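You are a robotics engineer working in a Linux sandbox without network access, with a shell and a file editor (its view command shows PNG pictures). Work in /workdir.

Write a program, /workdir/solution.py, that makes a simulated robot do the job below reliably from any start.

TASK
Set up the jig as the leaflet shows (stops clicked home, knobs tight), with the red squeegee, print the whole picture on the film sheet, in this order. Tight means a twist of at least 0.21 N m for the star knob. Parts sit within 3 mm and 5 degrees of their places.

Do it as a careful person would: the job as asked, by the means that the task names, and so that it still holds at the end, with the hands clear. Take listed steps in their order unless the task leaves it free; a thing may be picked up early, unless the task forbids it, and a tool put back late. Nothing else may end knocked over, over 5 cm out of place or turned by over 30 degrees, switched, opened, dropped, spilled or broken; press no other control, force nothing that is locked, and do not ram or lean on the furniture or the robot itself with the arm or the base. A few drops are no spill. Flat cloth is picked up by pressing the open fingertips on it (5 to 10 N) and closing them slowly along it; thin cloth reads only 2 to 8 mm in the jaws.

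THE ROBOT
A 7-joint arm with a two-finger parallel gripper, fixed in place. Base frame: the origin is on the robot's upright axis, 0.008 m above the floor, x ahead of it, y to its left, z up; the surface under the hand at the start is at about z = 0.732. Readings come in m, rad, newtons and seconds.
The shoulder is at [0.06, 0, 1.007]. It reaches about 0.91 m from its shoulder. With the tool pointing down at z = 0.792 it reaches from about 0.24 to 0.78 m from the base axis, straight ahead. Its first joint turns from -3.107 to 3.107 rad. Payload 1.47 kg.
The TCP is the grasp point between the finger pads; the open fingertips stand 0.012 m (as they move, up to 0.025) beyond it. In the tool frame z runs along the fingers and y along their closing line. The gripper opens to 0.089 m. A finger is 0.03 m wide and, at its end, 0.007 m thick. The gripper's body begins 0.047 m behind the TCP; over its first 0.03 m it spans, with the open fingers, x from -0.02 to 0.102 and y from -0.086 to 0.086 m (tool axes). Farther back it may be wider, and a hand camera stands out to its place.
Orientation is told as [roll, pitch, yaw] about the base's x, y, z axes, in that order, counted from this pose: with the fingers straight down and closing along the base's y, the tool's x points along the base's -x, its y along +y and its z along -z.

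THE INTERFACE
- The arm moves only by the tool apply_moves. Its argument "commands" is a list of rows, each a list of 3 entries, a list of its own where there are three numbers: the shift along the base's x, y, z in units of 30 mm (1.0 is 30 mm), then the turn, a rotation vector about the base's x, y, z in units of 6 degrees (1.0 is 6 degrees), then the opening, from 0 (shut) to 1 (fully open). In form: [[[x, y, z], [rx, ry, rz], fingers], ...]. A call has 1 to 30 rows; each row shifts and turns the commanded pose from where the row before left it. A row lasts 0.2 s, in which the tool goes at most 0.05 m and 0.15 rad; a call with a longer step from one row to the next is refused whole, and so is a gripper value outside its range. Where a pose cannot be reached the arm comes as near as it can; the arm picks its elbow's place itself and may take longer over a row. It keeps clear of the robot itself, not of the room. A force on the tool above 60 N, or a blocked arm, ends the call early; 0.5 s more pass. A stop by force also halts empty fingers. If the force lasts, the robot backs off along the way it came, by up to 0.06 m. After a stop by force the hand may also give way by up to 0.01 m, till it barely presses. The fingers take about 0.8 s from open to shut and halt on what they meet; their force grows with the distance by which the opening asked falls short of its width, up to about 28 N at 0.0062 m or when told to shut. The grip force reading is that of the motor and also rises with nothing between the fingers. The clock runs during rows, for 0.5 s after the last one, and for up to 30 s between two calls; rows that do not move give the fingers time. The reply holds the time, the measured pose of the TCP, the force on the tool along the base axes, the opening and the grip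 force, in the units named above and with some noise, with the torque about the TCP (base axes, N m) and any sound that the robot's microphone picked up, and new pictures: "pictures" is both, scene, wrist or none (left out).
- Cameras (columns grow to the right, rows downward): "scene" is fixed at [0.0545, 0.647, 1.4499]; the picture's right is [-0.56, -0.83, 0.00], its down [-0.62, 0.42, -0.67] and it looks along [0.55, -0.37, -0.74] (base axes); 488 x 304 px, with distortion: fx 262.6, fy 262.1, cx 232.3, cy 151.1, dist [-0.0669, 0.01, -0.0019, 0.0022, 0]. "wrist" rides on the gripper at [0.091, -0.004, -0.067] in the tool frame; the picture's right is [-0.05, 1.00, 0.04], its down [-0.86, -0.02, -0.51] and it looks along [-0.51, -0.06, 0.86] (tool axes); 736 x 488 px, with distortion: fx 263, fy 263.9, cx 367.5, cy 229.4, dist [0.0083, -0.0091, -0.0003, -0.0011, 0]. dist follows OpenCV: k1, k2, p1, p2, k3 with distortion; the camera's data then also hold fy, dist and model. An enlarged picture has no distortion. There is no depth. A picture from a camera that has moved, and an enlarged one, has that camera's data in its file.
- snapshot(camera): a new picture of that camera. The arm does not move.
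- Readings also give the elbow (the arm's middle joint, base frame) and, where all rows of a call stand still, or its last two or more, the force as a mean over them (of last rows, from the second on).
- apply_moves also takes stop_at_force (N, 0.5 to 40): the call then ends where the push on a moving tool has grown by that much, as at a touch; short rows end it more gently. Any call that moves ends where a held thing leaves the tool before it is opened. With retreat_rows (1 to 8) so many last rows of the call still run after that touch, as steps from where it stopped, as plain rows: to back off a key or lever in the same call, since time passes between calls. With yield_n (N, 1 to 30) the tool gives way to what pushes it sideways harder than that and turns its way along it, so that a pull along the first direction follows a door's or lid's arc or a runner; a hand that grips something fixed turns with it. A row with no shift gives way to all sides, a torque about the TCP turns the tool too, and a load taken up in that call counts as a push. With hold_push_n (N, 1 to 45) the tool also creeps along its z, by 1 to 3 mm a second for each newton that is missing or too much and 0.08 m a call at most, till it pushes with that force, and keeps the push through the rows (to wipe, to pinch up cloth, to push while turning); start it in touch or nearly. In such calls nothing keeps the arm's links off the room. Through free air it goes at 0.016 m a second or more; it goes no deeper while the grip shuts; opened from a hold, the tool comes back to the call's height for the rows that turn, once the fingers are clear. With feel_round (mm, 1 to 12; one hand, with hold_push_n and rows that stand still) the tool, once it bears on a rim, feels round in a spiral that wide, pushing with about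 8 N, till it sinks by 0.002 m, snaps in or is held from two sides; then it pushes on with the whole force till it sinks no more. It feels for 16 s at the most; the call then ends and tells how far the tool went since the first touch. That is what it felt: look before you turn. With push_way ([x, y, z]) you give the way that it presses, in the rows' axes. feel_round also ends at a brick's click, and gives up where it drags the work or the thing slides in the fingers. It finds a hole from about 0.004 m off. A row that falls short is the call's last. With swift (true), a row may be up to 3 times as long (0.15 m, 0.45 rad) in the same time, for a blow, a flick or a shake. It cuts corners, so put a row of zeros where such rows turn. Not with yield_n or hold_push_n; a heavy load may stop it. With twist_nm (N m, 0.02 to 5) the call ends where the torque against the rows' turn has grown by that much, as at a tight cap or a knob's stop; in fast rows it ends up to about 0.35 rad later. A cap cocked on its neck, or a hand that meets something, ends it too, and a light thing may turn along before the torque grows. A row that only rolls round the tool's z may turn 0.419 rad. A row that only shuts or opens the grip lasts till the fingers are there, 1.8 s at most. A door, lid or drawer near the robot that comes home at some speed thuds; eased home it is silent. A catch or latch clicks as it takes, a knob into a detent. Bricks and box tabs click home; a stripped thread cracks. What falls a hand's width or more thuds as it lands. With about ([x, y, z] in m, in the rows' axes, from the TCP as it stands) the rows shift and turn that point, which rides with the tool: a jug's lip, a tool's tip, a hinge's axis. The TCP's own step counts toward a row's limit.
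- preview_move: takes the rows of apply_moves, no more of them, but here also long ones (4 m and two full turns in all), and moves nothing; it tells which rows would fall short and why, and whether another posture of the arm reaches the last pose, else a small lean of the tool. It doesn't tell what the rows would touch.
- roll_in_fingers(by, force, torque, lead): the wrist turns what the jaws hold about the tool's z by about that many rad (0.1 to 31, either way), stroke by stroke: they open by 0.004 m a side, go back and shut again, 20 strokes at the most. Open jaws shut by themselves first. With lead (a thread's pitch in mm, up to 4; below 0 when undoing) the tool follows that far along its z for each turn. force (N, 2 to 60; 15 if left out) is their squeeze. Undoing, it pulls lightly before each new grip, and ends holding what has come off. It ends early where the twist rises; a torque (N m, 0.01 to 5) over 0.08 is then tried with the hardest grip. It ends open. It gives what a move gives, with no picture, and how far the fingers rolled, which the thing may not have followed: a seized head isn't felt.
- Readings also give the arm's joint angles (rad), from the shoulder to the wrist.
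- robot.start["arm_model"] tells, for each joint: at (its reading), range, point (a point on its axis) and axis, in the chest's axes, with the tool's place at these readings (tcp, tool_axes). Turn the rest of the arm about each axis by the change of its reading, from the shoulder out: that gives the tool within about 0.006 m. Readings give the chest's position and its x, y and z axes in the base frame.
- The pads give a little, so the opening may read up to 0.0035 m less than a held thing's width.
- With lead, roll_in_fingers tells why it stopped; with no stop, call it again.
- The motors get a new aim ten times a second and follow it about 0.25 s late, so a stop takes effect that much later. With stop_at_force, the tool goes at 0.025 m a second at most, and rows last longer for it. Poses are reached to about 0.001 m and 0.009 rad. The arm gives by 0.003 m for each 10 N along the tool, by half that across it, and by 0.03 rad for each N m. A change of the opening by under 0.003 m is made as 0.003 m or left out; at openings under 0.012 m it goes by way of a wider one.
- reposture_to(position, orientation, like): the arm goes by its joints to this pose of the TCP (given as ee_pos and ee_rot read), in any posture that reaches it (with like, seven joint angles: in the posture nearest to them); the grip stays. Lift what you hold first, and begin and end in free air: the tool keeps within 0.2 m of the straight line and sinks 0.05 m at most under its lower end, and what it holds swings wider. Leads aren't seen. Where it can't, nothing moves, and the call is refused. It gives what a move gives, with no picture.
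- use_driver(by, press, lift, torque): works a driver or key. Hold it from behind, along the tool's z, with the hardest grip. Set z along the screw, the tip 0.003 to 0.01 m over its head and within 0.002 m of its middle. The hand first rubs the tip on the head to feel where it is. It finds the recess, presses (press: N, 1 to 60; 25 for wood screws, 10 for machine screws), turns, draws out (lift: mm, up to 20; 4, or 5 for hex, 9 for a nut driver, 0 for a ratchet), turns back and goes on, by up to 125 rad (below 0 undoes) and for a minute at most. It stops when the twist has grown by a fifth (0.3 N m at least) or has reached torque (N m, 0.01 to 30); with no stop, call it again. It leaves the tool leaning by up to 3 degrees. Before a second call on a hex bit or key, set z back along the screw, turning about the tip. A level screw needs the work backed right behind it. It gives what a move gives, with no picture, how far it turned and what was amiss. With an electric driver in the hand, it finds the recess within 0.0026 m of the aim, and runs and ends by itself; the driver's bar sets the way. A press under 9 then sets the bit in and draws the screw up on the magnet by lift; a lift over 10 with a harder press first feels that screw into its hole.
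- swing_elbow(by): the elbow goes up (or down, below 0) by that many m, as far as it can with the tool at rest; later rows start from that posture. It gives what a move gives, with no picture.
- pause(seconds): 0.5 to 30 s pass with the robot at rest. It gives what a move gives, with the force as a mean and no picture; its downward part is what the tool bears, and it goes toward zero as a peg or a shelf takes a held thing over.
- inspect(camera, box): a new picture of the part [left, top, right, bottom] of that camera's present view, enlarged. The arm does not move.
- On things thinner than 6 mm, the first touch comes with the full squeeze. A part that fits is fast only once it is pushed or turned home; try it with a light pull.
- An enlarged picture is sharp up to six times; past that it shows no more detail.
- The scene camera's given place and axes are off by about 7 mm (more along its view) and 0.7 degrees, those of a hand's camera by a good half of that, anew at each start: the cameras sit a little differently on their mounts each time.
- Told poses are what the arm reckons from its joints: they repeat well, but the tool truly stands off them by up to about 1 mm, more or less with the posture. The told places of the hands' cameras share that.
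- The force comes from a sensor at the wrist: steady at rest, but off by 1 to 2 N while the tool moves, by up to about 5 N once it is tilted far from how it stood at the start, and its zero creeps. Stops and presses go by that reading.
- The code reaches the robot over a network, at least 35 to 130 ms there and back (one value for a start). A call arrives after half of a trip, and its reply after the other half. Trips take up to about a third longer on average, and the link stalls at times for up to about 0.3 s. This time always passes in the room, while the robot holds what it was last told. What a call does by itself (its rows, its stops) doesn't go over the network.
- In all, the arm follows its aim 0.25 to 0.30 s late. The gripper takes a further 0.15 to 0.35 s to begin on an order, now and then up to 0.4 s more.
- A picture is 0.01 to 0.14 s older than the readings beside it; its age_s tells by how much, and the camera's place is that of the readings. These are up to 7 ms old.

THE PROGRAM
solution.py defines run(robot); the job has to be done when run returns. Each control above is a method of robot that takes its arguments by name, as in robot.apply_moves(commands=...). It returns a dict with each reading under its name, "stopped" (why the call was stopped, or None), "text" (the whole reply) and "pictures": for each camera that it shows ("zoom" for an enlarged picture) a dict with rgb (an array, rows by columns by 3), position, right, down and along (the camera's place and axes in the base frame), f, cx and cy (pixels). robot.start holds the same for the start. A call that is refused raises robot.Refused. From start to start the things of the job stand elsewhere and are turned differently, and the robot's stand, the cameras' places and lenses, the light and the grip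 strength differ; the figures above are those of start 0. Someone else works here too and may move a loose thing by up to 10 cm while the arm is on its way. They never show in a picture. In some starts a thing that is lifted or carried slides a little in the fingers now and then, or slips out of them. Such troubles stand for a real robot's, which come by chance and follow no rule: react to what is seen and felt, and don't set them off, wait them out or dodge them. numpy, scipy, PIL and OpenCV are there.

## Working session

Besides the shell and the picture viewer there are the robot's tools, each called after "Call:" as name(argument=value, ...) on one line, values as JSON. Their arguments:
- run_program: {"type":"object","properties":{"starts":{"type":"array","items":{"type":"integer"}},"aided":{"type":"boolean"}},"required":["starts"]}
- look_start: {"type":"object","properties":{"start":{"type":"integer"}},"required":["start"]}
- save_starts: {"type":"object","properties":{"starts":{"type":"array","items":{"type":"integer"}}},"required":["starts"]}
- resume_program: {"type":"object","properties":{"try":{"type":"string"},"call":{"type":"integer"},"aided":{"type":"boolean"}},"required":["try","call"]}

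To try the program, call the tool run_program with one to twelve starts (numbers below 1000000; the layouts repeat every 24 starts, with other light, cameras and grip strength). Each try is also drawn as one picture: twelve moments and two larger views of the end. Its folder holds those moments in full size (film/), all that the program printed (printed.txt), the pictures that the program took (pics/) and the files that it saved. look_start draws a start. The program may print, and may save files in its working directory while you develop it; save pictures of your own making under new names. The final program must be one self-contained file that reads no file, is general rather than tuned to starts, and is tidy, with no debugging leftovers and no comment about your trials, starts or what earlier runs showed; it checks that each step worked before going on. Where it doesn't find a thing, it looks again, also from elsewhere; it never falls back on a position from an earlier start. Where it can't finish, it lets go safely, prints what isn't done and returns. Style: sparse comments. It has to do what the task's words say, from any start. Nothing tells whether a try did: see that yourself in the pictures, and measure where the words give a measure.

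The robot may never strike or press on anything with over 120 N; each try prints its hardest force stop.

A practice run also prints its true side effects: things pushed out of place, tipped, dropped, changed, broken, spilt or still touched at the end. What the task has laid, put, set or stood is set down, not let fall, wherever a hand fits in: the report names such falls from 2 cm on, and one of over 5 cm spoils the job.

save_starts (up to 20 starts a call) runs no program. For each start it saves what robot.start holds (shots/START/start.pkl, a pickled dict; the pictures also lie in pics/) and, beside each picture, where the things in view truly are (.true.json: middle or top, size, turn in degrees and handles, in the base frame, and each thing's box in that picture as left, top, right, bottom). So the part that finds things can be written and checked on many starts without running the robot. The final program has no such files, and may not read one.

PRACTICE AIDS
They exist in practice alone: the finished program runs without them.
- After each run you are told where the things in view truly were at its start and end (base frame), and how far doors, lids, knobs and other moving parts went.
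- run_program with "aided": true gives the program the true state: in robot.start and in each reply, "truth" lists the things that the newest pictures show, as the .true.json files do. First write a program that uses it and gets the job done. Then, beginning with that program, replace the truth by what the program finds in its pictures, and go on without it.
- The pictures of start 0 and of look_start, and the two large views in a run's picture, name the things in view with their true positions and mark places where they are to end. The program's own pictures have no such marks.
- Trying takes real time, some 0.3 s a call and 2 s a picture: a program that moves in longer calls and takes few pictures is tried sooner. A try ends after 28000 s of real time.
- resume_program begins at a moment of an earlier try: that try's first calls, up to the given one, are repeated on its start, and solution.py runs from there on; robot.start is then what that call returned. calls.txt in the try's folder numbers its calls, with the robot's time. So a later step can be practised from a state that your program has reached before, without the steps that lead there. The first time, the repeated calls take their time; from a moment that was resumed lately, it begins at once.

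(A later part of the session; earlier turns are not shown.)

```bash
cd /workdir && sed -i "s/^    def roll_in_fingers(s,\*\*o).*/&\n    def swing_elbow(s,by): return s.rep()/" dev/dry.py && (timeout 1500 python3 dev/mc.py 0 300 > /tmp/mc.txt 2>&1 &) ; cat src/a_core.py src/b_arm.py src/h_hand.py src/i_grip.py
```

```text
"""Sets up the screen printing jig and prints the picture on the film sheet."""
import contextlib
import copy
import itertools

import cv2
import numpy as np
from scipy import ndimage
from scipy.optimize import differential_evolution, minimize
from scipy.spatial.transform import Rotation

MM = 0.001
UP = np.array([0.0, 0.0, 1.0])
TOOL_DOWN = np.diag([-1.0, 1.0, -1.0])
OPEN = 0.0888


class Failed(Exception):
    """A step did not work; it may be tried again."""


def vec(*v):
    return np.array(v, float)


def unit(v):
    return v / np.maximum(np.linalg.norm(v, axis=-1, keepdims=True), 1e-12)


def norm(v):
    return float(np.linalg.norm(v))


def wrap(a, period=2 * np.pi):
    return (a + period / 2) % period - period / 2


def turn(v):
    return Rotation.from_rotvec(v).as_matrix()


def turn_of(R):
    return Rotation.from_matrix(R).as_rotvec()


def rz(a):
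    return turn([0, 0, a])


def heading(v):
    return float(np.arctan2(v[1], v[0]))


def level(a):
    return vec(np.cos(a), np.sin(a), 0)


def tool_axes(yaw, lean=0.0):
    """Fingers down, the camera looking toward yaw; a positive lean swings the hand away from its camera side."""
    return rz(yaw) @ turn([0, lean, 0]) @ TOOL_DOWN


def tip_reach(width):
    """How far the fingertips stand beyond the TCP at this opening."""
    return np.sqrt(0.055 ** 2 - (width / 2 - 0.0089) ** 2) - 0.030


class Pose:
    def __init__(self, p=(0, 0, 0), R=None):
        self.p = np.array(p, float)
        self.R = np.eye(3) if R is None else np.array(R, float)

    def __call__(self, points):
        return np.asarray(points, float) @ self.R.T + self.p

    def __mul__(self, other):
        return Pose(self(other.p), self.R @ other.R)

    def local(self, points):
        return (np.asarray(points, float) - self.p) @ self.R

    def inv(self):
        return Pose(-self.p @ self.R, self.R.T)

    def shifted(self, d):
        return Pose(self.p + d, self.R)

    def raised(self, h):
        return self.shifted(h * UP)

    @property
    def yaw(self):
        return heading(self.R[:, 0])


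class Kinematics:
    def __init__(self, start):
        model = start["arm_model"]
        chest = Pose(start["chest position"], np.array(start["chest axes"]).T)
        self.at = np.array(model["at"])
        self.range = np.array(model["range"])
        self.range[1, 0] = -0.8  # Farther back, the elbow comes near to the robot's own frame.
        self.points = chest(model["point"])
        self.axes = unit(np.array(model["axis"]) @ chest.R.T)
        self.tool = chest * Pose(model["tcp"], np.array(model["tool_axes"]).T)
        self.shoulder = self.points[1]
        wrist = self.wrist(self.points, self.axes)
        self.length = sum(norm(np.cross(end - self.points[3], self.axes[3])) for end in (self.shoulder, wrist))
        self.hand_length, self.wrist_offset = -self.tool.local(wrist)[2], norm(self.tool.local(wrist)[:2])

    @staticmethod
    def wrist(points, axes):
        return points[4] + axes[4] * ((points[5] - points[4]) @ axes[4])

    def forward(self, q):
        turns = Rotation.from_rotvec(self.axes * (q - self.at)[:, None]).as_matrix()
        R, t = np.eye(3), np.zeros(3)
        points, axes = np.empty((7, 3)), np.empty((7, 3))
        for i in range(7):
            points[i], axes[i] = R @ self.points[i] + t, R @ self.axes[i]
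            R = R @ turns[i]
            t = points[i] - R @ self.points[i]
        return Pose(t, R) * self.tool, points, axes

    def bearing(self, p):
        return heading(p - self.shoulder)

    def radius(self, p):
        return norm((p - self.shoulder)[:2])

    def overreach(self, pose, margin):
        """By how much the wrist would be farther from the shoulder than the stretched arm has it, less the margin."""
        flange = pose.p - self.hand_length * pose.R[:, 2] - self.shoulder
        out = level(heading(flange))
        wrist = flange - self.wrist_offset * unit(out - (out @ pose.R[:, 2]) * pose.R[:, 2])
        return max(0.0, norm(wrist) - self.length + margin)

    def drawn_in(self, pose):
        return pose.shifted(-1.1 * self.overreach(pose, 0.005) * level(self.bearing(pose.p)))

    def solve(self, pose, margin=0.12, near=None):
        """Joint angles that reach the pose with room to spare, with the elbow up or near to given ones, or None."""
        bearing = self.bearing(pose.p - 0.247 * pose.R[:, 2])
        q = vec(bearing, 0.2, 0, 1.7, 0, 1.2, wrap(bearing - tool_yaw(pose.R) + np.pi)) if near is None else near.copy()
        free = [0, 1, 3, 4, 5, 6]
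        for _ in range(25):
            tool, points, axes = self.forward(q)
            error = np.r_[pose.p - tool.p, 0.3 * turn_of(pose.R @ tool.R.T)]
            if norm(error) < 1e-4:
                break
            J = np.c_[np.cross(axes, tool.p - points), 0.3 * axes].T[:, free]
            step = np.linalg.solve(J.T @ J + 1e-5 * np.eye(6), J.T @ error)
            q[free] += step * min(1.0, 0.5 / np.abs(step).max())
        else:
            return None
        if near is not None:
            return np.clip(q, self.range[:, 0] + margin, self.range[:, 1] - margin)
        q[6] = wrap(q[6])
        inside = np.all(q > self.range[:, 0] + margin) and np.all(q < self.range[:, 1] - margin)
        return q if inside else None


def tool_yaw(R):
    """The yaw that is left once the tool is turned the shortest way to point down."""
    axis = np.cross(R[:, 2], -UP)
    return heading((turn(unit(axis) * np.arctan2(norm(axis), -R[2, 2])) @ R @ TOOL_DOWN)[:, 0])
OUT_OF_REACH = "out of reach"


class Arm:
    def __init__(self, robot):
        self.robot = robot
        self.kin = Kinematics(robot.start)
        self.heard = []
        self.read(robot.start)
        self.aim = self.pose
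        self.opening = OPEN

    def read(self, reply):
        self.reply = reply
        self.pose = Pose(reply["ee_pos"], Rotation.from_euler("xyz", reply["ee_rot"]).as_matrix() @ TOOL_DOWN)
        self.width = reply["grip_width"]
        self.force = np.array(reply["force"])
        self.torque = np.array(reply["ft_torque"])
        self.joints = np.array(reply["joint angles"])
        self.heard += [line for line in reply["text"].splitlines() if line.startswith("heard")]
        return reply

    def row(self, a, b):
        return [((b.p - a.p) / 0.03).tolist(), (np.degrees(turn_of(b.R @ a.R.T)) / 6).tolist(),
                float(np.clip(self.opening / OPEN, 0, 1))]

    def follow(self, path, rest=0, **options):
        """Runs through the poses, one a row. Returns why the arm stopped early, or None."""
        path = list(path) + [path[-1]] * rest
        for i in range(0, len(path), 30):
            part = path[i:i + 30]
            rows = [self.row(a, b) for a, b in zip([self.aim] + part, part)]
            self.read(self.robot.apply_moves(commands=rows, **options))
            self.aim = part[-1]
            if self.reply["stopped"] or OUT_OF_REACH in self.reply["text"]:
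                self.aim = self.pose
                return self.reply["stopped"] or OUT_OF_REACH
        return None

    @staticmethod
    def line(a, b, step=0.04, swing=0.13):
        spin = turn_of(b.R @ a.R.T)
        n = int(max(norm(b.p - a.p) / step, norm(spin) / swing)) + 1
        return [Pose(a.p + s * (b.p - a.p), turn(s * spin) @ a.R) for s in np.arange(1, n + 1) / n]

    def through(self, goals, step=0.04, swing=0.13, rest=0, **options):
        path = [pose for a, b in zip([self.aim] + goals, goals) for pose in self.line(a, b, step, swing)]
        return self.follow(path, rest, **options)

    def move(self, goal, step=0.04, **options):
        return self.through([goal], step, **options)

    def height_over(self, pose):
        return self.pose.p[2] - pose.p[2]

    def catch_up(self):
        """Takes the aim anew if it has drifted, as it does while the tool keeps a push. Call it at rest in free air."""
        drifted = norm(self.pose.p - self.aim.p) > 0.0018 or norm(turn_of(self.pose.R @ self.aim.R.T)) > 0.012
        if drifted:
            self.aim = self.pose
        return drifted

    def rise(self, height):
        self.move(self.aim.raised(height), 0.015, rest=2)
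        self.catch_up()

    def push(self, force, aside=0.0, step=0.003, rest=2, **options):
        return self.move(self.aim.shifted(aside), step, rest=rest, hold_push_n=force, push_way=[0, 0, -1], **options)

    def screw(self, angle, **options):
        """Turns what stands between the fingers. Returns why it stopped, or None."""
        self.read(self.robot.roll_in_fingers(by=angle, lead=float(np.sign(angle)), **options))
        self.aim, self.opening = self.pose, self.width
        return self.reply["stopped"]

    def lift_elbow(self):
        if abs(self.kin.forward(self.joints)[2][3, 2]) > 0.4:
            with contextlib.suppress(self.robot.Refused):
                self.read(self.robot.swing_elbow(by=0.3))

    def jaws(self, opening):
        self.opening = opening
        self.follow([self.aim])

    def glide(self, q):
        """Goes to these joint angles, in stages that are nearly straight. Returns why it stopped, or None."""
        first = self.joints
        path = [self.kin.forward(step)[0] for step in np.linspace(first, q, 9)]
        bulge = max(norm(pose.p - point) for pose, point in zip(path, np.linspace(path[0].p, path[-1].p, 9)))
        sag = min(path[0].p[2], path[-1].p[2]) - min(pose.p[2] for pose in path)
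        if bulge > 0.08 or sag > 0.025:
            return self.glide((first + q) / 2) or self.glide(q)
        angles = Rotation.from_matrix(path[-1].R @ TOOL_DOWN).as_euler("xyz")
        try:
            self.read(self.robot.reposture_to(position=path[-1].p.tolist(), orientation=angles.tolist(), like=q.tolist()))
        except self.robot.Refused:
            return self.through(path[1:], 0.03, 0.1, 1)
        self.aim = self.pose if self.reply["stopped"] else path[-1]
        log('strayed', np.abs(self.joints - q).max()) if np.abs(self.joints - q).max() > 0.3 else 0
        return self.reply["stopped"]
def skin(near, far, gap):
    """Points on the surface between two rectangles across the tool's z, each as ((x0, x1), (y0, y1), z)."""
    low, high = (np.array([[r[0][k], r[1][k], r[2]] for r in (near, far)]) for k in (0, 1))
    spans = np.r_[np.abs(high - low).max(0)[:2], max(norm(low[1] - low[0]), norm(high[1] - high[0]))]
    s = np.stack(np.meshgrid(*[np.linspace(0, 1, int(span / gap) + 2) for span in spans]), -1).reshape(-1, 3)
    s = s[np.any((s == 0) | (s == 1), 1)]
    low, high = (ends[0] + s[:, 2:] * (ends[1] - ends[0]) for ends in (low, high))
    return low + s * (high - low)


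class Hand:
    """The hand as points in the tool frame; the fourth column is the room that each should be given."""

    def __init__(self, bracket):
        def roomy(points, room):
            return np.c_[points, np.full(len(points), room)]

        def both(x, y):
            return (-x, x), (-y, y)

        body = np.r_[skin((*both(0.025, 0.05), -0.047), (*both(0.038, 0.05), -0.153), 0.008),
                     skin(((-0.056, -0.03), (-0.018, 0.018), -0.081), ((-0.056, -0.03), (-0.018, 0.018), -0.12), 0.008),
                     bracket(skin((*both(0.014, 0.014), 0), (*both(0.014, 0.014), -0.028), 0.007))]
        stalk = np.linspace([0.035, 0, -0.12], bracket([0, 0, -0.014]), 12)
        wrist = rings((40, -155), (56, -168), (45, -185), (48, -205), (48, -225), (48, -245), (48, -265), (35, -290), sides=24)
        self.rigid = np.r_[roomy(body, 0.005), roomy(stalk, 0.014), roomy(wrist, 0.012)]
        self.known = {}

    def points(self, width):
        width = round(width, 3)
        if width not in self.known:
            tip, h = tip_reach(width), width / 2
            pad, back = ((-0.0155, 0.0155), (h, h + 0.007)), ((-0.009, 0.009), (h, h + 0.0145))
            finger = np.r_[skin(((-0.013, 0.013), pad[1], tip), (*pad, tip - 0.0025), 0.003),
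                           skin((*pad, tip - 0.0025), (*pad, tip - 0.041), 0.004),
                           skin((*back, tip - 0.008), (*back, tip - 0.041), 0.005)]
            knee = h + 0.052 - 0.22 * h
            links = np.r_[skin(((-0.015, 0.015), (h + 0.002, h + 0.016), tip - 0.041),
                               ((-0.015, 0.015), (0.014 + 0.45 * h, 0.03 + 0.65 * h), -0.047), 0.006),
                          skin(((-0.007, 0.007), (h + 0.005, h + 0.018), tip - 0.045),
                               ((-0.007, 0.007), (h + 0.02, knee), tip - 0.072), 0.006),
                          skin(((-0.007, 0.007), (0.04, knee), tip - 0.072), ((-0.007, 0.007), (0.04, knee), tip - 0.09), 0.008)]
            side = np.r_[np.c_[finger, np.zeros(len(finger))], np.c_[links, np.full(len(links), 0.002)]]
            self.known[width] = np.r_[side, side * [1, -1, 1, 1], self.rigid]
        return self.known[width]

    def sweep(self, width):
        """The hand at this opening, and what its fingers pass through as they shut."""
        return np.concatenate([self.points(share * width)[:-len(self.rigid)] for share in (0, 0.5)] + [self.points(width)])


def pinch(point, yaw, lean, width, below, aside=0.0):
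    """The tool's pose that has the point amid the pads, with their lowest corner that far below it."""
    R, slant = tool_axes(yaw, lean), max(abs(lean), 1e-6)
    forward = level(yaw) if lean <= 0 else -level(yaw)
    front = min(below / np.tan(slant), 0.031 / np.cos(slant) - below * np.tan(slant))
    corner = point - below * UP - forward * (front - below * np.tan(slant)) / 2
    return Pose(corner + aside * level(yaw) - R @ vec(-0.0155 if lean > 0 else 0.0155, 0, tip_reach(width)), R)
LEANS = (0, 0.25, -0.25, 0.5, -0.5, 0.8)


class Grip:
    """A way to hold a thing: `hold` is its pose in the tool frame, `axes` how it is to stand from this grip."""

    def __init__(self, thing, tool, width, cost, rough=False):
        self.hold, self.width, self.rough = tool.inv() * thing.pose, width, rough
        self.cost = cost + sum(np.exp(-4 * norm(turn_of(tool.R @ bad.T)) ** 2) for bad in thing.bad_grips)
        self.opening = width + 0.014
        self.axes = upright(thing.pose.R)

    def tool(self, pose):
        return pose * self.hold.inv()


def plain_grips(thing):
    """Grips from above, with the hand leaning more or less about its closing line."""
    if thing.kind not in ROUND:
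        thing = copy.copy(thing)
        thing.pose = Pose(thing.pose.p, upright(thing.pose.R))
    pose, both = thing.pose, vec(0, np.pi)
    if thing.kind == "screen":
        ways = [(pose([0, y, 0.001]), pose.yaw + both, 0.025, 0.009, (0, -0.015, 0.015, -0.03, 0.03), 0) for y in (-0.1025, 0.1025)]
        ways.append((pose([-0.1325, 0, 0.001]), pose.yaw + both + np.pi / 2, 0.025, 0.009, (0,), 0.5))
    elif thing.kind == "bar":
        ways = [(pose.p, pose.yaw + both, 0.04, 0.003, (0, -0.01, 0.01, -0.02, 0.02, -0.035, 0.035, -0.055, 0.055), 0)]
    elif thing.kind == "squeegee":
        ways = [(pose([0, 0, 0.033]), pose.yaw + both + np.pi / 2, 0.022, 0.016, (0,), 0)]
    elif thing.lying:
        radius, height = ROUND[thing.kind]
        yaws = heading(pose.R[:, 2]) + both
        ways = [(pose.p, yaws, 2 * radius, thing.rest_height - 0.0023, (0, -0.006, 0.006, -0.011, 0.011), 0),
                (pose.p, yaws + np.pi / 2, height, thing.rest_height - 0.003, (0, -0.006, 0.006, -0.011, 0.011), 0.3)]
    elif thing.kind == "knob" and thing.upside_down:
        ways = [(pose.p + 0.005 * UP, pose.yaw + np.arange(0.5, 6) * np.pi / 3, 0.018, 0.007, (0,), 0)]
    elif thing.kind == "knob":
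        ways = [(pose([0, 0, 0.008]), pose.yaw + np.arange(6) * np.pi / 3, 0.029, 0.014, (0,), 0)]
    else:
        radius, height = ROUND[thing.kind]
        ways = [(pose.p + (height / 2 - 0.008) * UP, np.arange(12) * np.pi / 6, 2 * radius, 0.008, (0, -0.008, 0.008), 0)]
    return [Grip(thing, pinch(point, yaw, lean, width, below, aside), width, cost + abs(lean) + 25 * abs(aside))
            for point, yaws, width, below, asides, cost in ways for yaw in yaws for aside in asides for lean in LEANS]


def raising_grips(thing):
    """Slanting grips on a lying part, from which a quarter turn of the wrist stands it up."""
    radius, height = ROUND[thing.kind]
    pose, grips = thing.pose, []
    for end in (1, -1) if thing.kind == "spacer" else (1,):
        point, yaw = pose([0, 0, end * (height / 2 - 0.0045)]), heading(end * pose.R[:, 2])
        below = min(point[2] - pose.p[2] + thing.rest_height - 0.0012, 0.011)
        for flip, lean, cost in ((0, 1.0, 0), (0, 0.87, 0.2), (np.pi, -0.52, 0.3)):
            width = np.ptp(pose(thing.corners) @ level(yaw + np.pi / 2))
            grips.append(Grip(thing, pinch(point, yaw + flip, lean, width, below), width, cost))
            grips[-1].axes = upright(pose.R, end * UP)
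    return grips


def toppling_grips(thing):
    """Slanting grips on an upturned part, from which a quarter turn of the wrist lays it on its side."""
    width, below, aside = (0.018, 0.007, -0.010) if thing.kind == "knob" else (0.016, 0.013, -0.0135)
    grips = []
    for yaw in thing.pose.yaw + np.arange(0.5, 6) * np.pi / 3:
        tool = pinch(thing.pose.p + 0.005 * UP, yaw, -0.55, width, below, aside)
        grips.append(Grip(thing, tool, width, 0))
        grips[-1].axes = turn(np.pi / 2 * tool.R[:, 1]) @ thing.pose.R
    return grips


def upending_grips(thing):
    """Slanting grips across the handle of a squeegee on its side, from which a quarter turn of the wrist sets it on end."""
    thing, grips = copy.copy(thing), []
    thing.pose = pose = Pose(thing.pose.p, upright(thing.pose.R, [np.sign(thing.pose.R[2, 0]), 0, 0]))
    for end, lean, along in itertools.product((1, -1), (0.8, 1.0, 0.65), (0, 0.02, -0.02)):
        tool = pinch(pose([0, along, 0.0135]) + 0.011 * UP, heading(end * pose.R[:, 1]), lean, 0.071, 0.007)
        grips.append(Grip(thing, tool, 0.071, abs(lean - 0.8) + 20 * abs(along)))
        grips[-1].axes = upright(pose.R, [0, end, 0])
    return grips


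def rough_grip(thing, yaw, lean, tilt, aside, depth):
    """A grip askew, good only for getting a part out of a tight place; the last three run from -1 to 1."""
    point = thing.pose.p
    if thing.kind == "bar":
        yaw -= wrap(yaw - thing.pose.yaw, np.pi)
        below, sideways, along = 0.003, 0.0, 0.095 * aside
    else:
        sideways, along = 0.4 * tilt, 0.012 * aside
        below = np.interp(depth, (-1, 1), (0.003, thing.rest_height - 0.0015) if thing.lying else (0.005, 0.009))
        point = point if thing.lying else point + (thing.rest_height - 0.004) * UP
    width = np.ptp(thing.pose(thing.corners) @ level(yaw + np.pi / 2))
    tool = Pose(point, turn(sideways * level(yaw))) * pinch(np.zeros(3), yaw, lean, width, below, along)
    askew = abs(np.sin(2 * (yaw - heading(thing.pose.R[:, 2])))) if thing.lying else 0.0
    return Grip(thing, tool, width, 0.3 * (abs(lean) + tilt ** 2 + aside ** 2 + askew) + 0.2 * (1 - depth), True)


def working_grips(thing):
    """The grips from which the thing can go to its place."""
    if thing.upside_down or thing.lying and thing.kind in ("spacer", "knob"):
        return []
    return raising_grips(thing) if thing.lying and thing.kind == "stop" else plain_grips(thing)


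def righting_grips(thing):
    """The grips from which a thing that has no working grip can be set down so that it has one, or is nearer to that."""
    if thing.kind == "squeegee":
        return upending_grips(thing) if abs(thing.pose.R[2, 0]) > 0.5 else []
    return toppling_grips(thing) if thing.upside_down else [] if working_grips(thing) else raising_grips(thing)


def upright(R, own=UP):
    """These axes, turned the shortest way till this direction in them points up."""
    return turn(unit(np.cross(R @ own, UP)) * np.arccos(np.clip(R[2] @ own, -1, 1))) @ R
```

```bash
cd /workdir && cat src/k_eye.py src/m_job.py
```

```text
class Eye:
    def __init__(self, arm):
        self.arm = arm
        self.calibration = Calibration()
        self.lens = View(arm.robot.start["pictures"]["wrist"], arm)
        self.bracket = arm.pose.inv() * self.lens.told

    def camera(self, tool):
        return tool * self.bracket * self.calibration.mount

    def tool_for(self, place, axes):
        """The tool's pose that puts the camera at this place."""
        return Pose(place - self.camera(Pose(R=axes)).p, axes)

    def look(self):
        return View(self.arm.robot.snapshot(camera="wrist")["pictures"]["wrist"], self.arm, self.calibration)

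    def zoom(self, point, radius):
        pixels = self.lens.project(point + radius * np.r_[np.eye(3), -np.eye(3)], self.camera(self.arm.pose))
        size = self.lens.size
        half = size / 2 * np.clip((np.ptp(pixels, axis=0) / size).max(), 1 / 6, 0.95)
        middle = np.clip(pixels.mean(0), half, size - half)
        box = [int(v) for v in np.r_[middle - half, middle + half]]
        return View(self.arm.robot.inspect(camera="wrist", box=box)["pictures"]["zoom"], self.arm, self.calibration)
class Mover:
    """Moving over the table without touching anything."""

    def __init__(self, robot):
        self.robot = robot
        self.arm = Arm(robot)
        self.kin = self.arm.kin
        self.eye = Eye(self.arm)
        self.hand = Hand(self.eye.bracket)
        self.jig = self.bench = None
        self.table = 0.75
        self.held = self.hold = self.origin = None

    def outline(self, width, held=None, hold=None):
        """The points of the hand, and of what it holds, in the tool frame."""
        points = self.hand.points(width)
        if held is None:
            return points
        extra = hold(held.points())
        return np.r_[points, np.c_[extra, np.zeros(len(extra))]]

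    def room(self, tool, points, skip=(), floor=0.0):
        """The gap that these points of the hand leave to the things. They may come close to a floor so high above the table."""
        placed = tool(points[:, :3])
        above = np.min(placed[:, 2] - points[:, 3]) - self.table - floor
        if self.bench is None:
            return above - 0.12
        return self.bench.gap(placed, points[:, 3], (self.held, *skip), min(0.03, 10 * above))

    def reach(self, tool, margin=0.09):
        """The joint angles for the pose if the arm gets there with its forearm clear, else None."""
        q = None if self.kin.overreach(tool, 0.008) else self.kin.solve(tool, margin)
        if q is None or self.bench is None:
            return q
        _, points, axes = self.kin.forward(q)
        wrist = self.kin.wrist(points, axes)
        forearm = np.linspace(wrist, wrist + axes[4] * ((points[3] - wrist) @ axes[4]), 12)
        skip = [self.held, *self.bench.all("column")]
        clear = wrist[2] > self.table + 0.08 and self.bench.gap(forearm, np.full(12, 0.075), skip) > 0
        return q if clear else None

    def is_clear(self, first, last, room):
        """Whether the hand and what it holds have that room all the way from these joint angles to those."""
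        points = self.outline(self.arm.width, self.held, self.hold)
        path = np.linspace(first, last, int(np.abs(last - first) @ vec(45, 40, 30, 30, 15, 15, 8)) + 2)
        return all(self.room(self.kin.forward(q)[0], points, floor=0.024 + room) > room for q in path)

    def way(self, goal, opening):
        """Straight up, across by the joints at the lowest height that is clear, and straight down."""
        arm, kin = self.arm, self.kin
        posture = kin.solve(goal, 0.0)
        for top in min(arm.aim.p[2], goal.p[2]) + np.arange(0, 0.42, 0.015) if posture is not None else ():
            a, b = (kin.drawn_in(pose.raised(max(0.0, top - pose.p[2]))) for pose in (arm.aim, goal))
            first, last = kin.solve(a, 0.0, arm.joints), kin.solve(b, 0.08, posture)
            if last is None or self.room(b, self.hand.points(opening), floor=0.03) < 0.008:
                continue
            if self.is_clear(arm.joints if first is None else first, last, 0.014):
                return top, last
        raise Failed("no clear way")

    def climb(self, a, b):
        """Goes up or down from a to b, nearer to the shoulder where the arm is too short."""
        path = [self.arm.aim]
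        for pose in self.arm.line(a, b, 0.025 if self.held else 0.035):
            path += self.arm.line(path[-1], self.kin.drawn_in(pose))
        return self.arm.follow(path[1:], 1)

    def travel(self, goal, opening=None):
        """Goes to the pose; the fingers take the opening before the hand comes down."""
        arm = self.arm
        arm.lift_elbow()
        top, joints = self.way(goal, arm.width if opening is None else opening)
        stopped = self.climb(arm.aim, arm.aim.raised(top - arm.aim.p[2])) if top > arm.aim.p[2] else None
        if not stopped or stopped == OUT_OF_REACH:
            stopped = arm.glide(joints) if self.is_clear(arm.joints, joints, 0.005) else "no clear way"
        if not stopped and opening not in (None, arm.opening):
            arm.jaws(opening)
        stopped = stopped or self.climb(Pose([*goal.p[:2], arm.aim.p[2]], arm.aim.R), goal)
        if stopped or norm(arm.pose.p - goal.p) > 0.015:
            raise Failed(f"the arm did not arrive ({stopped})")
        if arm.catch_up():
            arm.move(goal, rest=1)

    def nearest(self, tools, points, room, skip=()):
        """Of these poses, one that has room and is reached with little turning of the wrist; the earlier the better."""
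        costs = []
        for k, tool in enumerate(tools):
            q = self.reach(tool) if self.room(tool, points, skip) > room else None
            if q is not None:
                costs.append((abs(q[6] - self.arm.joints[6]) + 6 * k / len(tools), k))
        if not costs:
            raise Failed("the hand has no room there")
        return tools[min(costs)[1]]

    def poke(self, point, shifts=(), skip=()):
        """Brings the shut fingertips over the point, with room to shift on. Returns the tool's pose that has them on it."""
        tools, points = [], self.hand.points(0.0)
        for lean, k in itertools.product((0, 0.15, -0.15, 0.3, -0.3) + (0.5, -0.5, 0.7, -0.7) * bool(shifts), range(8)):
            R = tool_axes(self.jig.yaw + k * np.pi / 4, lean)
            tools.append(Pose(point + 0.008 * UP - R @ vec(-0.013 * np.sign(lean), 0, tip_reach(0)), R))
        for shift in itertools.accumulate(shifts):
            tools = [tool for tool in tools if self.room(tool.shifted(shift), points, skip) > 0.003
                     and self.reach(tool.shifted(shift)) is not None]
        tool = self.nearest(tools, points, 0.003)
        self.travel(tool.raised(0.01), 0.0)
        return tool.raised(-0.008)

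    def press(self, tool, force, step=0.002):
        """Presses down toward the pose. Returns how far above it the tool was stopped."""
        self.arm.move(tool.raised(-0.006 - 0.0005 * force), step, stop_at_force=force)
        return self.arm.height_over(tool)


class Looker(Mover):
    """Finding the things."""

    searches = 0

    def look(self):
        view = self.eye.look()
        return self.bench.balance(view) if self.bench else view

    def zoom(self, point, radius):
        return self.bench.balance(self.eye.zoom(point, radius))

    def hover(self, place):
        """Puts the camera there, looking down."""
        bearing = self.kin.bearing(place)
        for lean, roll in itertools.product((0.45, 0.2, 0.0, 0.7, -0.2), (0, 1.2, -1.2, 2.4, -2.4)):
            tool = self.eye.tool_for(place, tool_axes(bearing + np.pi + roll, lean))
            if self.room(tool, self.hand.points(OPEN), floor=0.04) > 0.015 and self.reach(tool, 0.2) is not None:
                return self.travel(tool, OPEN)
        raise Failed("no pose to look from")

    def look_down(self, place):
        self.hover(place)
        return self.look()

    def views_from(self, places):
        for place in places:
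            try:
                yield self.look_down(place)
            except Failed:
                continue

    def find_jig(self):
        z = 0.758
        hints = [spot_jig(view, z) for view in (View(self.robot.start["pictures"]["scene"]), self.eye.lens)]
        spots = [pose.p for _, pose in sorted(hints, key=lambda hint: -hint[0])]
        spots += [self.kin.shoulder + 0.45 * level(bearing) for bearing in (0.3, -0.4, 1.0, -1.1)]
        for view in self.views_from(vec(spot[0], spot[1], z + 0.36) for spot in spots):
            guess = spot_jig(view, z)[1]
            fits = [fit_jig([view], guess * flip, (8, 4, 2)) for flip in (Pose(), Pose([-0.016, 0, 0], rz(np.pi)))]
            jig, _, share = max(fits, key=lambda fit: fit[2])
            if share > 0.85:
                views = [view, *self.views_round(jig)]
                if self.calibrate(views, jig):
                    return views
        raise Failed("the jig is not to be seen")

    def views_round(self, jig):
        self.table = jig.p[2] - PLATE_HEIGHT
        yaw = self.kin.bearing(jig.p) + np.pi
        for roll, x, y, h, lean in ((-1.4, 0.02, 0.05, 0.16, 0), (-2.5, 0.06, -0.03, 0.16, 0), (-0.1, 0.03, 0, 0.18, -0.2),
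                                    (1.4, 0.02, -0.05, 0.16, 0), (2.5, 0.05, 0.03, 0.16, 0)):
            tool = Pose(jig([x, y, h]), tool_axes(yaw + roll, lean))
            if self.kin.solve(tool) is not None:
                self.travel(tool)
                yield self.look()

    def calibrate(self, views, jig, felt=False):
        """Pictures from all round fix both the jig's pose and the camera's true place. Returns whether they agree."""
        jig, calibration, share = fit_jig(views, jig, (14, 6, 3, 2), felt)
        log('jig', share, jig.p, jig.yaw, calibration.mount.p, turn_of(calibration.mount.R), calibration.offsets, jig_truth(jig))
        if share > 0.85:
            self.jig, self.eye.calibration, self.table = jig, calibration, jig.p[2] - PLATE_HEIGHT
            leaflets = self.bench.all("leaflet") if self.bench else []
            self.bench = Bench(jig, self.kin.shoulder)
            self.bench.things += leaflets
        return share > 0.85

    def find_leaflet(self):
        for roll, y in ((2.75, 0.03), (2.5, -0.03), (-2.6, 0)):
            place = self.jig([0.04, y, 0.28])
            tool = Pose(place, tool_axes(self.kin.bearing(place) + np.pi + roll, -0.5))
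            if not self.bench.all("leaflet") and self.reach(tool) is not None:
                self.travel(tool)
                self.bench.find_leaflet(self.look())
        if not self.bench.all("leaflet"):
            raise Failed("the leaflet is not to be seen")

    def survey(self):
        views = self.find_jig()
        self.find_leaflet()
        height = self.press(self.poke(self.jig([0.13, 0, 0])), 3)
        log('plate', height, self.arm.force)
        if abs(height) > 0.006 or not self.calibrate(views, self.jig.raised(height), True):
            raise Failed("the jig is not where it was seen")
        places = ((0.05, 0.37), (0.25, -0.12), (0.22, -0.40), (-0.06, -0.45), (-0.14, -0.18))
        views = [*self.views_from(self.jig([x, y, 0.31]) for x, y in places), self.bench.balance(views[0])]
        squeegee = self.bench.find_squeegee(views)
        if squeegee:
            views += self.views_from([squeegee.pose.p + 0.28 * UP])
            self.bench.find_squeegee(views[-1:])
        for view in views:
            self.bench.update(view)
        for kind, count in {"squeegee": 1, **PARTS}.items():
            if len(self.bench.all(kind)) < count and not self.search(kind, count) and kind not in ROUND:
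                raise Failed(f"no {kind} is to be seen")

    def search(self, kind, count=1):
        """Looks over the table bit by bit, beginning under the hand. Returns whether so many loose ones are found."""
        height, hunches = 0.24 if kind in ROUND else 0.3, []
        here = vec(*self.arm.pose.p[:2], self.jig.p[2] + height)
        self.searches += 1
        offset = 0.04 * level(2.4 * self.searches) * (self.searches > 1)
        places = [self.jig([x, y, height]) + offset for x in (-0.13, 0.06, 0.25) for y in np.arange(-0.58, 0.6, 0.185)]
        for view in self.views_from(sorted(places + [here], key=lambda p: norm(p - here))):
            if kind not in ROUND:
                self.locate(kind, view)
            hunches += [t for t in self.bench.update(view) if t.kind == kind and kind in ROUND]
            if len(self.bench.loose(kind)) >= count:
                return True
        return self.follow_up(hunches)

    def follow_up(self, hunches):
        """Looks closely at what might be a part, the likeliest first. Returns whether one of them is."""
        tried = self.bench.all(*ROUND)
        for thing in sorted(hunches, key=lambda t: -t.quality)[:15]:
            if all(norm(t.pose.p - thing.pose.p) > 0.015 for t in tried):
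                tried.append(thing)
                thing.fallen = True
                try:
                    self.hover(thing.pose.p + 0.21 * UP)
                    self.refit(thing)
                except Failed:
                    thing.quality = 0.0
        best = max((t for t in tried if t in hunches), key=lambda t: t.quality, default=None)
        if best and best.quality:
            self.bench.things.append(best)
        return best in self.bench.things

    def locate(self, kind, first):
        """Measures from several sides how a large thing lies, if the view shows one that is not yet known."""
        patch = self.bench.stray_patch(self.bench.stray_shot(first, kind))
        if not patch:
            return
        view = next(self.views_from([patch[0] + 0.28 * UP]), first)
        middle, yaw = self.bench.stray_patch(self.bench.stray_shot(view, kind)) or patch
        middles = [view.on_level(view.project(middle), self.table + height) for height in (0.01, 0.035, 0.06, 0.085)]
        views = [view, *self.views_aslant(Thing(kind, Pose(middles[2], rz(yaw))))]
        shots = [self.bench.stray_shot(view, kind) for view in views]
        thing = max((fit for middle in middles for fit in fit_fallen(shots, middle, yaw)), key=lambda fit: fit.quality)
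        shots = [shot.only(self.bench.unhidden(shot.view, thing)) for shot in shots]
        thing.quality = fit_outline(shots, thing, (0.003, 0.002, 0.001), least=0.5, **ANYHOW)
        log('located', kind, round(thing.quality, 2), len(shots), (self.jig.local(thing.pose.p) * 1000).round(), thing.pose.R[2].round(2), off_truth(self, thing))
        if thing.quality > 0.5:
            thing.fallen = True
            self.bench.things.append(thing)

    def views_aslant(self, thing):
        for side in thing.pose.yaw + np.arange(4) * np.pi / 2:
            try:
                self.travel(self.vantage(thing, 0.33, lambda way: abs(wrap(heading(way) - side)) < 0.5), OPEN)
                yield self.look() if thing.kind == "screen" else self.zoom(thing.pose.p, 0.16)
            except Failed:
                continue

    def fit(self, thing, farthest=0.005, **freedom):
        """A copy of the thing, fitted to a new picture; the share of it in view; and that picture."""
        view = self.zoom(thing.pose.p, 0.035) if thing.kind in ROUND else self.look()
        shot, fits = Shot(view, thing.kind, self.bench.unhidden(view, thing)), []
        reaches, shapes = [0.005, 0.002, 0.001], [thing.pieces]
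        if thing is self.held and thing.kind == "squeegee":
            shapes.append([thing.corners[thing.corners[:, 2] > 0.04]])  # Its end may be too pale to show beside its top.
        while reaches[0] <= farthest and not any(fit.quality > 0.85 for fit in fits):
            for pieces in shapes:
                fits.append(Thing(thing.kind, thing.pose))
                fits[-1].pieces = pieces
                fits[-1].quality = fit_outline([shot], fits[-1], reaches, **freedom)
            reaches.insert(0, 2 * reaches[0])
        new = max(fits, key=lambda fit: fit.quality)
        if thing.kind != "screen":
            new.quality = min(new.quality, shot.cover(new)[1])
        log('fit', thing.kind, round(new.quality, 2), round(shot.cover(thing)[0], 2), ((new.pose.p - thing.pose.p) * 1000).round(1), round(norm(turn_of(new.pose.R @ thing.pose.R.T)), 2), off_truth(self, new))
        return new, shot.cover(thing)[0], view

    def refit(self, thing):
        if thing.kind in ROUND:
            view = self.zoom(thing.pose.p, 0.035)
            shot = Shot(view, thing.kind, self.bench.unhidden(view, thing))
            new = fit_round(shot, view.project(thing.pose.p), self.bench.ground(thing.pose.p))
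            log('fit', thing.kind, round(new.quality, 2), 'z', new.pose.R[2, 2].round(1), ((new.pose.p - thing.pose.p) * 1000).round(1), off_truth(self, new))
        elif thing.kind == "squeegee" and not (thing.fallen or thing.lying):
            new, _, view = self.fit(thing, 0.02, move=rocking_move, spread=(0.002, 0.002, 0.02, 0.1))
        else:
            new, _, view = self.fit(thing, 0.01)
        if new.quality < (0.42 if thing.fallen else 0.55):
            thing.quality = 0.0
            raise Failed(f"the {thing.kind} is not where it was")
        self.bench.shift(thing, new)
        return view

    def recheck(self, thing):
        """Sees that the thing has not been moved, as far as it shows from here. Returns its fit and the picture."""
        new, shown, view = self.fit(thing)
        aside = norm(np.cross(new.pose.p - thing.pose.p, unit(thing.pose.p - view.pose.p)))
        if shown > 0.4 and (new.quality < 0.45 or aside > (0.003 if thing.kind in ROUND else 0.005)):
            thing.quality = 0.0
            raise Failed(f"the {thing.kind} is not where it was")
        return new, view

    def vantage(self, thing, distance, wanted):
        """A pose from which the camera has a free, slanting view of the thing."""
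        tools = []
        for slope, k in itertools.product((0.85, 1.05, 0.65, 1.3), range(16)):
            way = np.cos(slope) * level(k * np.pi / 8) + np.sin(slope) * UP
            ray = thing.pose.p + np.arange(0.02, 0.2, 0.004)[:, None] * way
            if wanted(way) and self.bench.gap(ray, np.full(len(ray), 0.008), [thing]) > 0:
                tools.append(self.eye.tool_for(thing.pose.p + distance * way, tool_axes(heading(-way), slope - 0.95)))
        return self.nearest(tools, self.hand.points(OPEN), 0.015)

    def find_hole(self, thing, view):
        """Tells a part's ends apart: the hole shows as a dark spot amid one of them."""
        seen = thing
        if thing.lying:
            try:
                tool = self.vantage(thing, 0.22, lambda way: abs(way @ thing.pose.R[:, 2]) > 0.47)
            except Failed:
                return
            self.travel(tool, OPEN)
            seen, view = self.recheck(thing)
        end = np.sign(seen.pose.local(view.pose.p)[2])
        xs = np.arange(-28, 29) * 0.25 * MM
        face = view.plan(seen.pose * Pose([0, 0, ROUND[thing.kind][1] / 2 * end]), xs, xs)[0].mean(2)
        face, r = cv2.GaussianBlur(face, (0, 0), 1.5), np.hypot(xs[:, None], xs)
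        share = np.percentile(face[r < 0.0025], 15) / np.percentile(face[(r > 0.0045) & (r < 0.006)], 25)
        thing.way_known = share < 0.7 or 0.9 < share < 1.2 or thing.failures > 1
        if thing.way_known and (share < 0.8) == (end > 0):
            thing.pose = thing.pose * Pose(R=TOOL_DOWN)
        log('hole', share, way_truth(thing))

    def find(self, kind):
        """A loose thing of this kind, as it is seen now from above. What has fallen on the jig comes first."""
        def rank(t):
            on_jig = within(*self.jig.local(t.pose.p)[:2], PLATE, 0.01)
            return t.failures + max(0, 0.8 - t.quality) + norm(t.pose.p - self.arm.pose.p) - 3 * on_jig

        for misses in range(5):
            if not self.bench.loose(kind) and not self.search(kind):
                break
            thing = min(self.bench.loose(kind), key=rank)
            misses += thing.failures
            place = thing.pose.p + (0.21 if kind in ROUND else 0.28) * UP + 0.05 * bool(misses) * level(2 * misses)
            thing.quality = min(thing.quality, 0.8)
            self.bench.update(self.look_down(place))
            if thing in self.bench.things and not (thing.fallen and thing.failures > 1):
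                try:
                    view = self.refit(thing)
                    if not thing.way_known and (kind == "stop" or kind == "knob" and not thing.lying):
                        self.find_hole(thing, view)
                    if kind == "screen" and not thing.way_known:
                        raise Failed("the ink's end is not to be told")
                    return thing
                except Failed:
                    thing.failures += 1
            if thing.failures > 1 or thing not in self.bench.things:
                self.bench.forget(thing)
                if kind not in ROUND and len(self.bench.all(kind)) < PARTS.get(kind, 1):
                    self.locate(kind, self.look())
        raise Failed(f"no {kind} is clearly seen")
```

```bash
cd /workdir && cat src/n_handle.py
```

```text
class Handler(Looker):
    """Taking things and putting them down."""

    def strain(self, tool, points, skip, least):
        """What it costs to have the hand there, as tight places and stretched joints do."""
        room = self.room(tool, points, skip)
        q = self.reach(tool) if room > least else None
        if q is None:
            return np.inf
        return 200 * max(0.0, 0.006 - room) + 0.05 * abs(q[6]) + max(0.0, 0.7 - q[3]) + 2 * max(0.0, 0.35 - abs(q[5]), q[3] - 2.8)

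    def effort(self, thing, grip, skip=()):
        """What it costs to take the thing with this grip; sets how wide the fingers open for it."""
        least, shape = np.inf, self.hand.sweep if thing.kind in ROUND else self.hand.points
        for slack, extra in ((0.014, 0), (0.007, 0.4)):
            if extra < least:
                cost = extra + self.strain(grip.tool(thing.pose), shape(grip.width + slack), [thing, *skip], 0.002)
                if cost < least:
                    least, grip.opening = cost, grip.width + slack
        return grip.cost + least

    def best_grip(self, thing, grips, most):
        best = None
        for grip in sorted(grips, key=lambda g: g.cost):
            effort = self.effort(thing, grip) if grip.cost < most else np.inf
            if effort < most:
                most, best = effort, grip
        return best

    def choose(self, thing, grips, places, most=3.0):
        """The best grip and place that go together, or None. places(grip) gives poses for the thing."""
        best = None
        for grip in sorted(grips, key=lambda g: g.cost):
            effort = self.effort(thing, grip) if grip.cost < most else np.inf
            for place in places(grip) if effort < most else ():
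                cost = effort + self.strain(grip.tool(place), self.hand.points(grip.width + 0.009), [thing], 0.0015)
                cost += 0.03 * norm(turn_of(place.R @ thing.pose.R.T))
                if cost < most:
                    most, best = cost, (grip, place)
        return best

    def tight_grip(self, thing):
        """The rough grip that leaves the hand most room."""
        def badness(x):
            grip = rough_grip(thing, *x)
            tool = grip.tool(thing.pose)
            room = self.room(tool, self.hand.sweep(grip.width + 0.007), [thing])
            possible = room > 0.002 and self.reach(tool) is not None
            return grip.cost + 500 * (max(0.0, 0.005 - room) + self.kin.overreach(tool, 0.009)) + 2 * (not possible)

        bounds = [(-np.pi, np.pi), (-0.8, 0.9)] + [(-1, 1)] * 3
        for seed in range(0 if thing.kind == "screen" else 3):
            grip = rough_grip(thing, *differential_evolution(badness, bounds, maxiter=45, popsize=10, polish=False,
                                                             seed=seed + 4 * thing.failures).x)
            if self.effort(thing, grip) < np.inf:
                return grip
        return None

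    def turned(self, grip, pose, count=12):
        """The pose turned about the upright in steps that square the hand with the jig."""
        first = self.jig.yaw - tool_yaw(grip.tool(pose).R)
        return [Pose(pose.p, rz(first + k * 2 * np.pi / count) @ pose.R) for k in range(count)]

    def free_places(self, thing, axes):
        """For each bare spot of the table within easy reach, the best first: the poses that the thing has room in there."""
        def has_room(pose):
            return self.bench.gap(pose(points), np.zeros(len(points)), [thing]) > 0.015 and self.bench.bears(pose(points))

        spots, points, rise = [], thing.points(), Thing(thing.kind, Pose(R=axes)).rest_height
        for x, y in itertools.product(np.arange(-0.12, 0.32, 0.025), np.arange(-0.6, 0.55, 0.025)):
            spot = self.bench.top([x, y, 0])
            if 0.3 < self.kin.radius(spot) < 0.68:
                gap = self.bench.gap(spot[None], np.zeros(1), [thing], 0.08)
                if gap > 0.035:
                    spots.append((0.1 * norm(spot - thing.pose.p) + 0.1 * abs(self.kin.radius(spot) - 0.5) - gap, spot))
        for _, spot in sorted(spots, key=lambda s: s[0])[:40]:
            yield list(filter(has_room, (Pose(spot + rise * UP, rz(k * np.pi / 6) @ axes) for k in range(12))))

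    def take(self, thing, grip):
        arm, tool = self.arm, grip.tool(thing.pose)
        thing.failures += 1
        self.travel(tool.shifted(0.038 * unit(UP - tool.R[2, 1] * tool.R[:, 1] * (not grip.rough))), grip.opening)
        if thing.failures % 2:
            self.recheck(thing)
        thing.bad_grips.append(tool.R)
        if arm.move(tool, 0.005, rest=1, stop_at_force=6) and arm.height_over(tool) > 0.003:
            raise Failed(f"the fingers met something beside the {thing.kind}")
        arm.jaws(0.0)
        if not (0.012 if grip.rough else grip.width - 0.0045) < arm.width < grip.width + 0.003:
            arm.jaws(max(grip.opening, arm.width + 0.006))
            raise Failed(f"the fingers missed the {thing.kind}")
        self.held, self.hold = thing, slide(grip.hold, arm.pose.inv() * tool)
        self.origin = thing.pose
        thing.failures, thing.bad_grips = 0, []

    def check_grip(self):
        if self.arm.width < 0.008:
            raise Failed(f"the {self.held.kind} slipped out")

    def has_slid(self):
        """Sees how a large thing sits between the pads. Small ones show too little, and are felt into place."""
        thing, tool = self.held, self.arm.pose
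        self.check_grip()
        if thing.kind in ROUND:
            return False
        thing.pose = tool * self.hold
        new = self.fit(thing, 0.04, spread=(0.002, 0.0003, 0.002, 0.003, 0.05, 0.003),
                       move=lambda _, x: tool * Pose(x[:3], turn(x[3:6])) * self.hold)[0]
        hold = slide(self.hold, tool.inv() * new.pose * self.hold.inv())
        shift = np.linalg.norm(hold(thing.corners) - self.hold(thing.corners), axis=1).max()
        log('slid', shift, off_truth(self, thing))
        if new.quality < 0.6 or shift < 0.004:
            return False
        thing.pose, self.hold = tool * hold, hold
        return True

    def carry(self, place, height, look=True):
        """Brings the held thing that high above the place. Returns the tool's pose that has it at the place."""
        for _ in range(3):
            self.travel((place * self.hold.inv()).raised(height))
            if not (look and self.has_slid()):
                return place * self.hold.inv()
        raise Failed(f"the {self.held.kind} keeps sliding in the fingers")

    def release(self, place):
        thing = self.held
        self.arm.jaws(self.arm.width + 0.009)
        thing.pose, thing.fallen, self.held = place, False, None
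        self.arm.rise(0.045)
        return thing

    def set_down(self, place, look=True):
        self.press(self.carry(place, 0.06 if self.held.kind in ("screen", "squeegee") else 0.03, look), 4, 0.003)
        self.check_grip()
        self.release(place)

    def nudges(self, thing):
        """Where the fingertips may come down, and how they go on: drawing the thing by its top, or up to its end and on."""
        pose, top = thing.pose, thing.pose.p + thing.rest_height * UP
        if thing.kind in ROUND:
            for way in heading(pose.R[:, 2]) + vec(0, np.pi) if thing.lying else pose.yaw + np.arange(8) * np.pi / 4:
                yield top, [0.025 * level(way)]
            return
        for way in heading(pose.R[:, thing.corners.max(0).argmax()]) + vec(0, np.pi):
            spot = pose.p - (thing.corners.max() + 0.022) * level(way)
            spot[2] = max(self.bench.ground(spot) + 0.0025, pose.p[2] - 0.012)
            for slant in (0, 0.7, -0.7):
                yield spot, [0.018 * level(way), 0.06 * level(way + slant)]
                if thing.rest_height < 0.013:
                    yield top + (thing.corners.max() - 0.012) * level(way), [0.06 * level(way + slant)]

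    def nudge(self, thing):
        """Moves a thing that leaves the fingers no room toward the open, and within reach."""
        def openness(nudge):
            there = top + nudge[1][-1]
            merit = 0.1 * norm(there.mean(0) - self.jig.p) - max(0.0, self.kin.radius(there.mean(0)) - 0.66)
            return self.bench.gap(there, np.zeros(len(top)), [thing]) + merit + self.bench.bears(there)

        arm, top = self.arm, thing.pose(thing.points())
        top[:, 2] = top[:, 2].max()
        nudges = sorted(self.nudges(thing), key=openness, reverse=True)
        for spot, shifts in nudges[:len(nudges) // 2]:
            try:
                tool = self.poke(spot, shifts, [thing])
            except Failed:
                continue
            if len(shifts) == 1:
                self.press(tool, 4)
                arm.push(5, shifts[0])
            else:
                arm.through([tool.shifted(sum(shifts[:k])) for k in range(3)], 0.004, stop_at_force=6)
            arm.rise(0.04)
            return self.bench.forget(thing)
        raise Failed(f"no way to take the {thing.kind}")

    def rearrangements(self, thing):
        """Grips that get a thing nearer to standing right, or at least away, each with the axes that it will rest in."""
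        grip = self.best_grip(thing, righting_grips(thing), 2.5 if thing.kind == "squeegee" else 1.5)
        if grip:
            yield grip, grip.axes
        grip = thing.kind != "squeegee" and (self.best_grip(thing, plain_grips(thing), 1.5) or self.tight_grip(thing))
        if grip:
            yield grip, thing.pose.R if thing.kind in ROUND else grip.axes

    def make_room(self, thing, neighbours=True):
        """Moves the thing to a bare place where a working grip can be taken; else moves what hems it in."""
        def good(pose):
            there = Thing(thing.kind, pose)
            grips = [g for g in working_grips(there) or righting_grips(there) if g.cost < 0.1 or thing.kind == "squeegee"]
            return there.upside_down or any(self.effort(there, g, [thing]) < g.cost + 0.4 for g in grips)

        points, grip = thing.points(), None
        for grip, axes in self.rearrangements(thing):
            for places in self.free_places(thing, axes):
                places = list(filter(good, places))
                plan = self.choose(thing, [grip], lambda _: places, np.inf)
                if plan:
                    self.take(thing, grip)
                    return self.set_down(plan[1], look=not grip.rough)
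        near = [(t.distance(thing.pose(points)).min(), k, t) for k, t in enumerate(self.bench.all("bar", *ROUND))
                if not t.fixed and t is not thing]
        thing.failures += 1
        if neighbours and not grip and near and min(near)[0] < 0.05 and thing.failures % 4:
            return self.make_room(min(near)[2], False)
        return self.nudge(thing)

    def fetch(self, kind, places):
        """Takes up a thing of this kind so that it can go to one of places(thing, grip). Returns that place."""
        for _ in range(4):
            thing = self.find(kind)
            on_film = thing.lying and within(*self.jig.local(thing.pose.p)[:2], FILM, 0.02)
            grips = [] if kind == "stop" and (on_film or not thing.way_known) else working_grips(thing)
            plan = self.choose(thing, grips, lambda grip: places(thing, grip))
            if plan:
                self.take(thing, plan[0])
                return plan[1]
            self.make_room(thing)
        raise Failed(f"no way to take the {kind}")

    def put_aside(self):
        """Sets the held thing down where it was taken, or else at a bare place."""
        thing, points = self.held, self.hand.points(self.arm.width + 0.007)
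        thing.way_known = False
        for place in itertools.chain([self.origin], *self.free_places(thing, self.origin.R)):
            if self.strain(place * self.hold.inv(), points, [thing], 0.0005) < np.inf:
                return self.set_down(place)
        raise Failed(f"no place to set the {thing.kind} down")

    def let_go(self):
        """Puts back what is still held, or looks where it fell, and lifts the hand clear."""
        arm, thing = self.arm, self.held
        arm.jaws(arm.opening)
        if thing and arm.width < 0.008:
            self.bench.forget(thing)
            self.held = None
            arm.jaws(0.016)
        arm.rise(0.06 if arm.pose.p[2] < self.table + 0.11 else 0.0)
        if self.held:
            self.put_aside()
        elif thing:
            self.search(thing.kind, len(self.bench.loose(thing.kind)) + 1)
```

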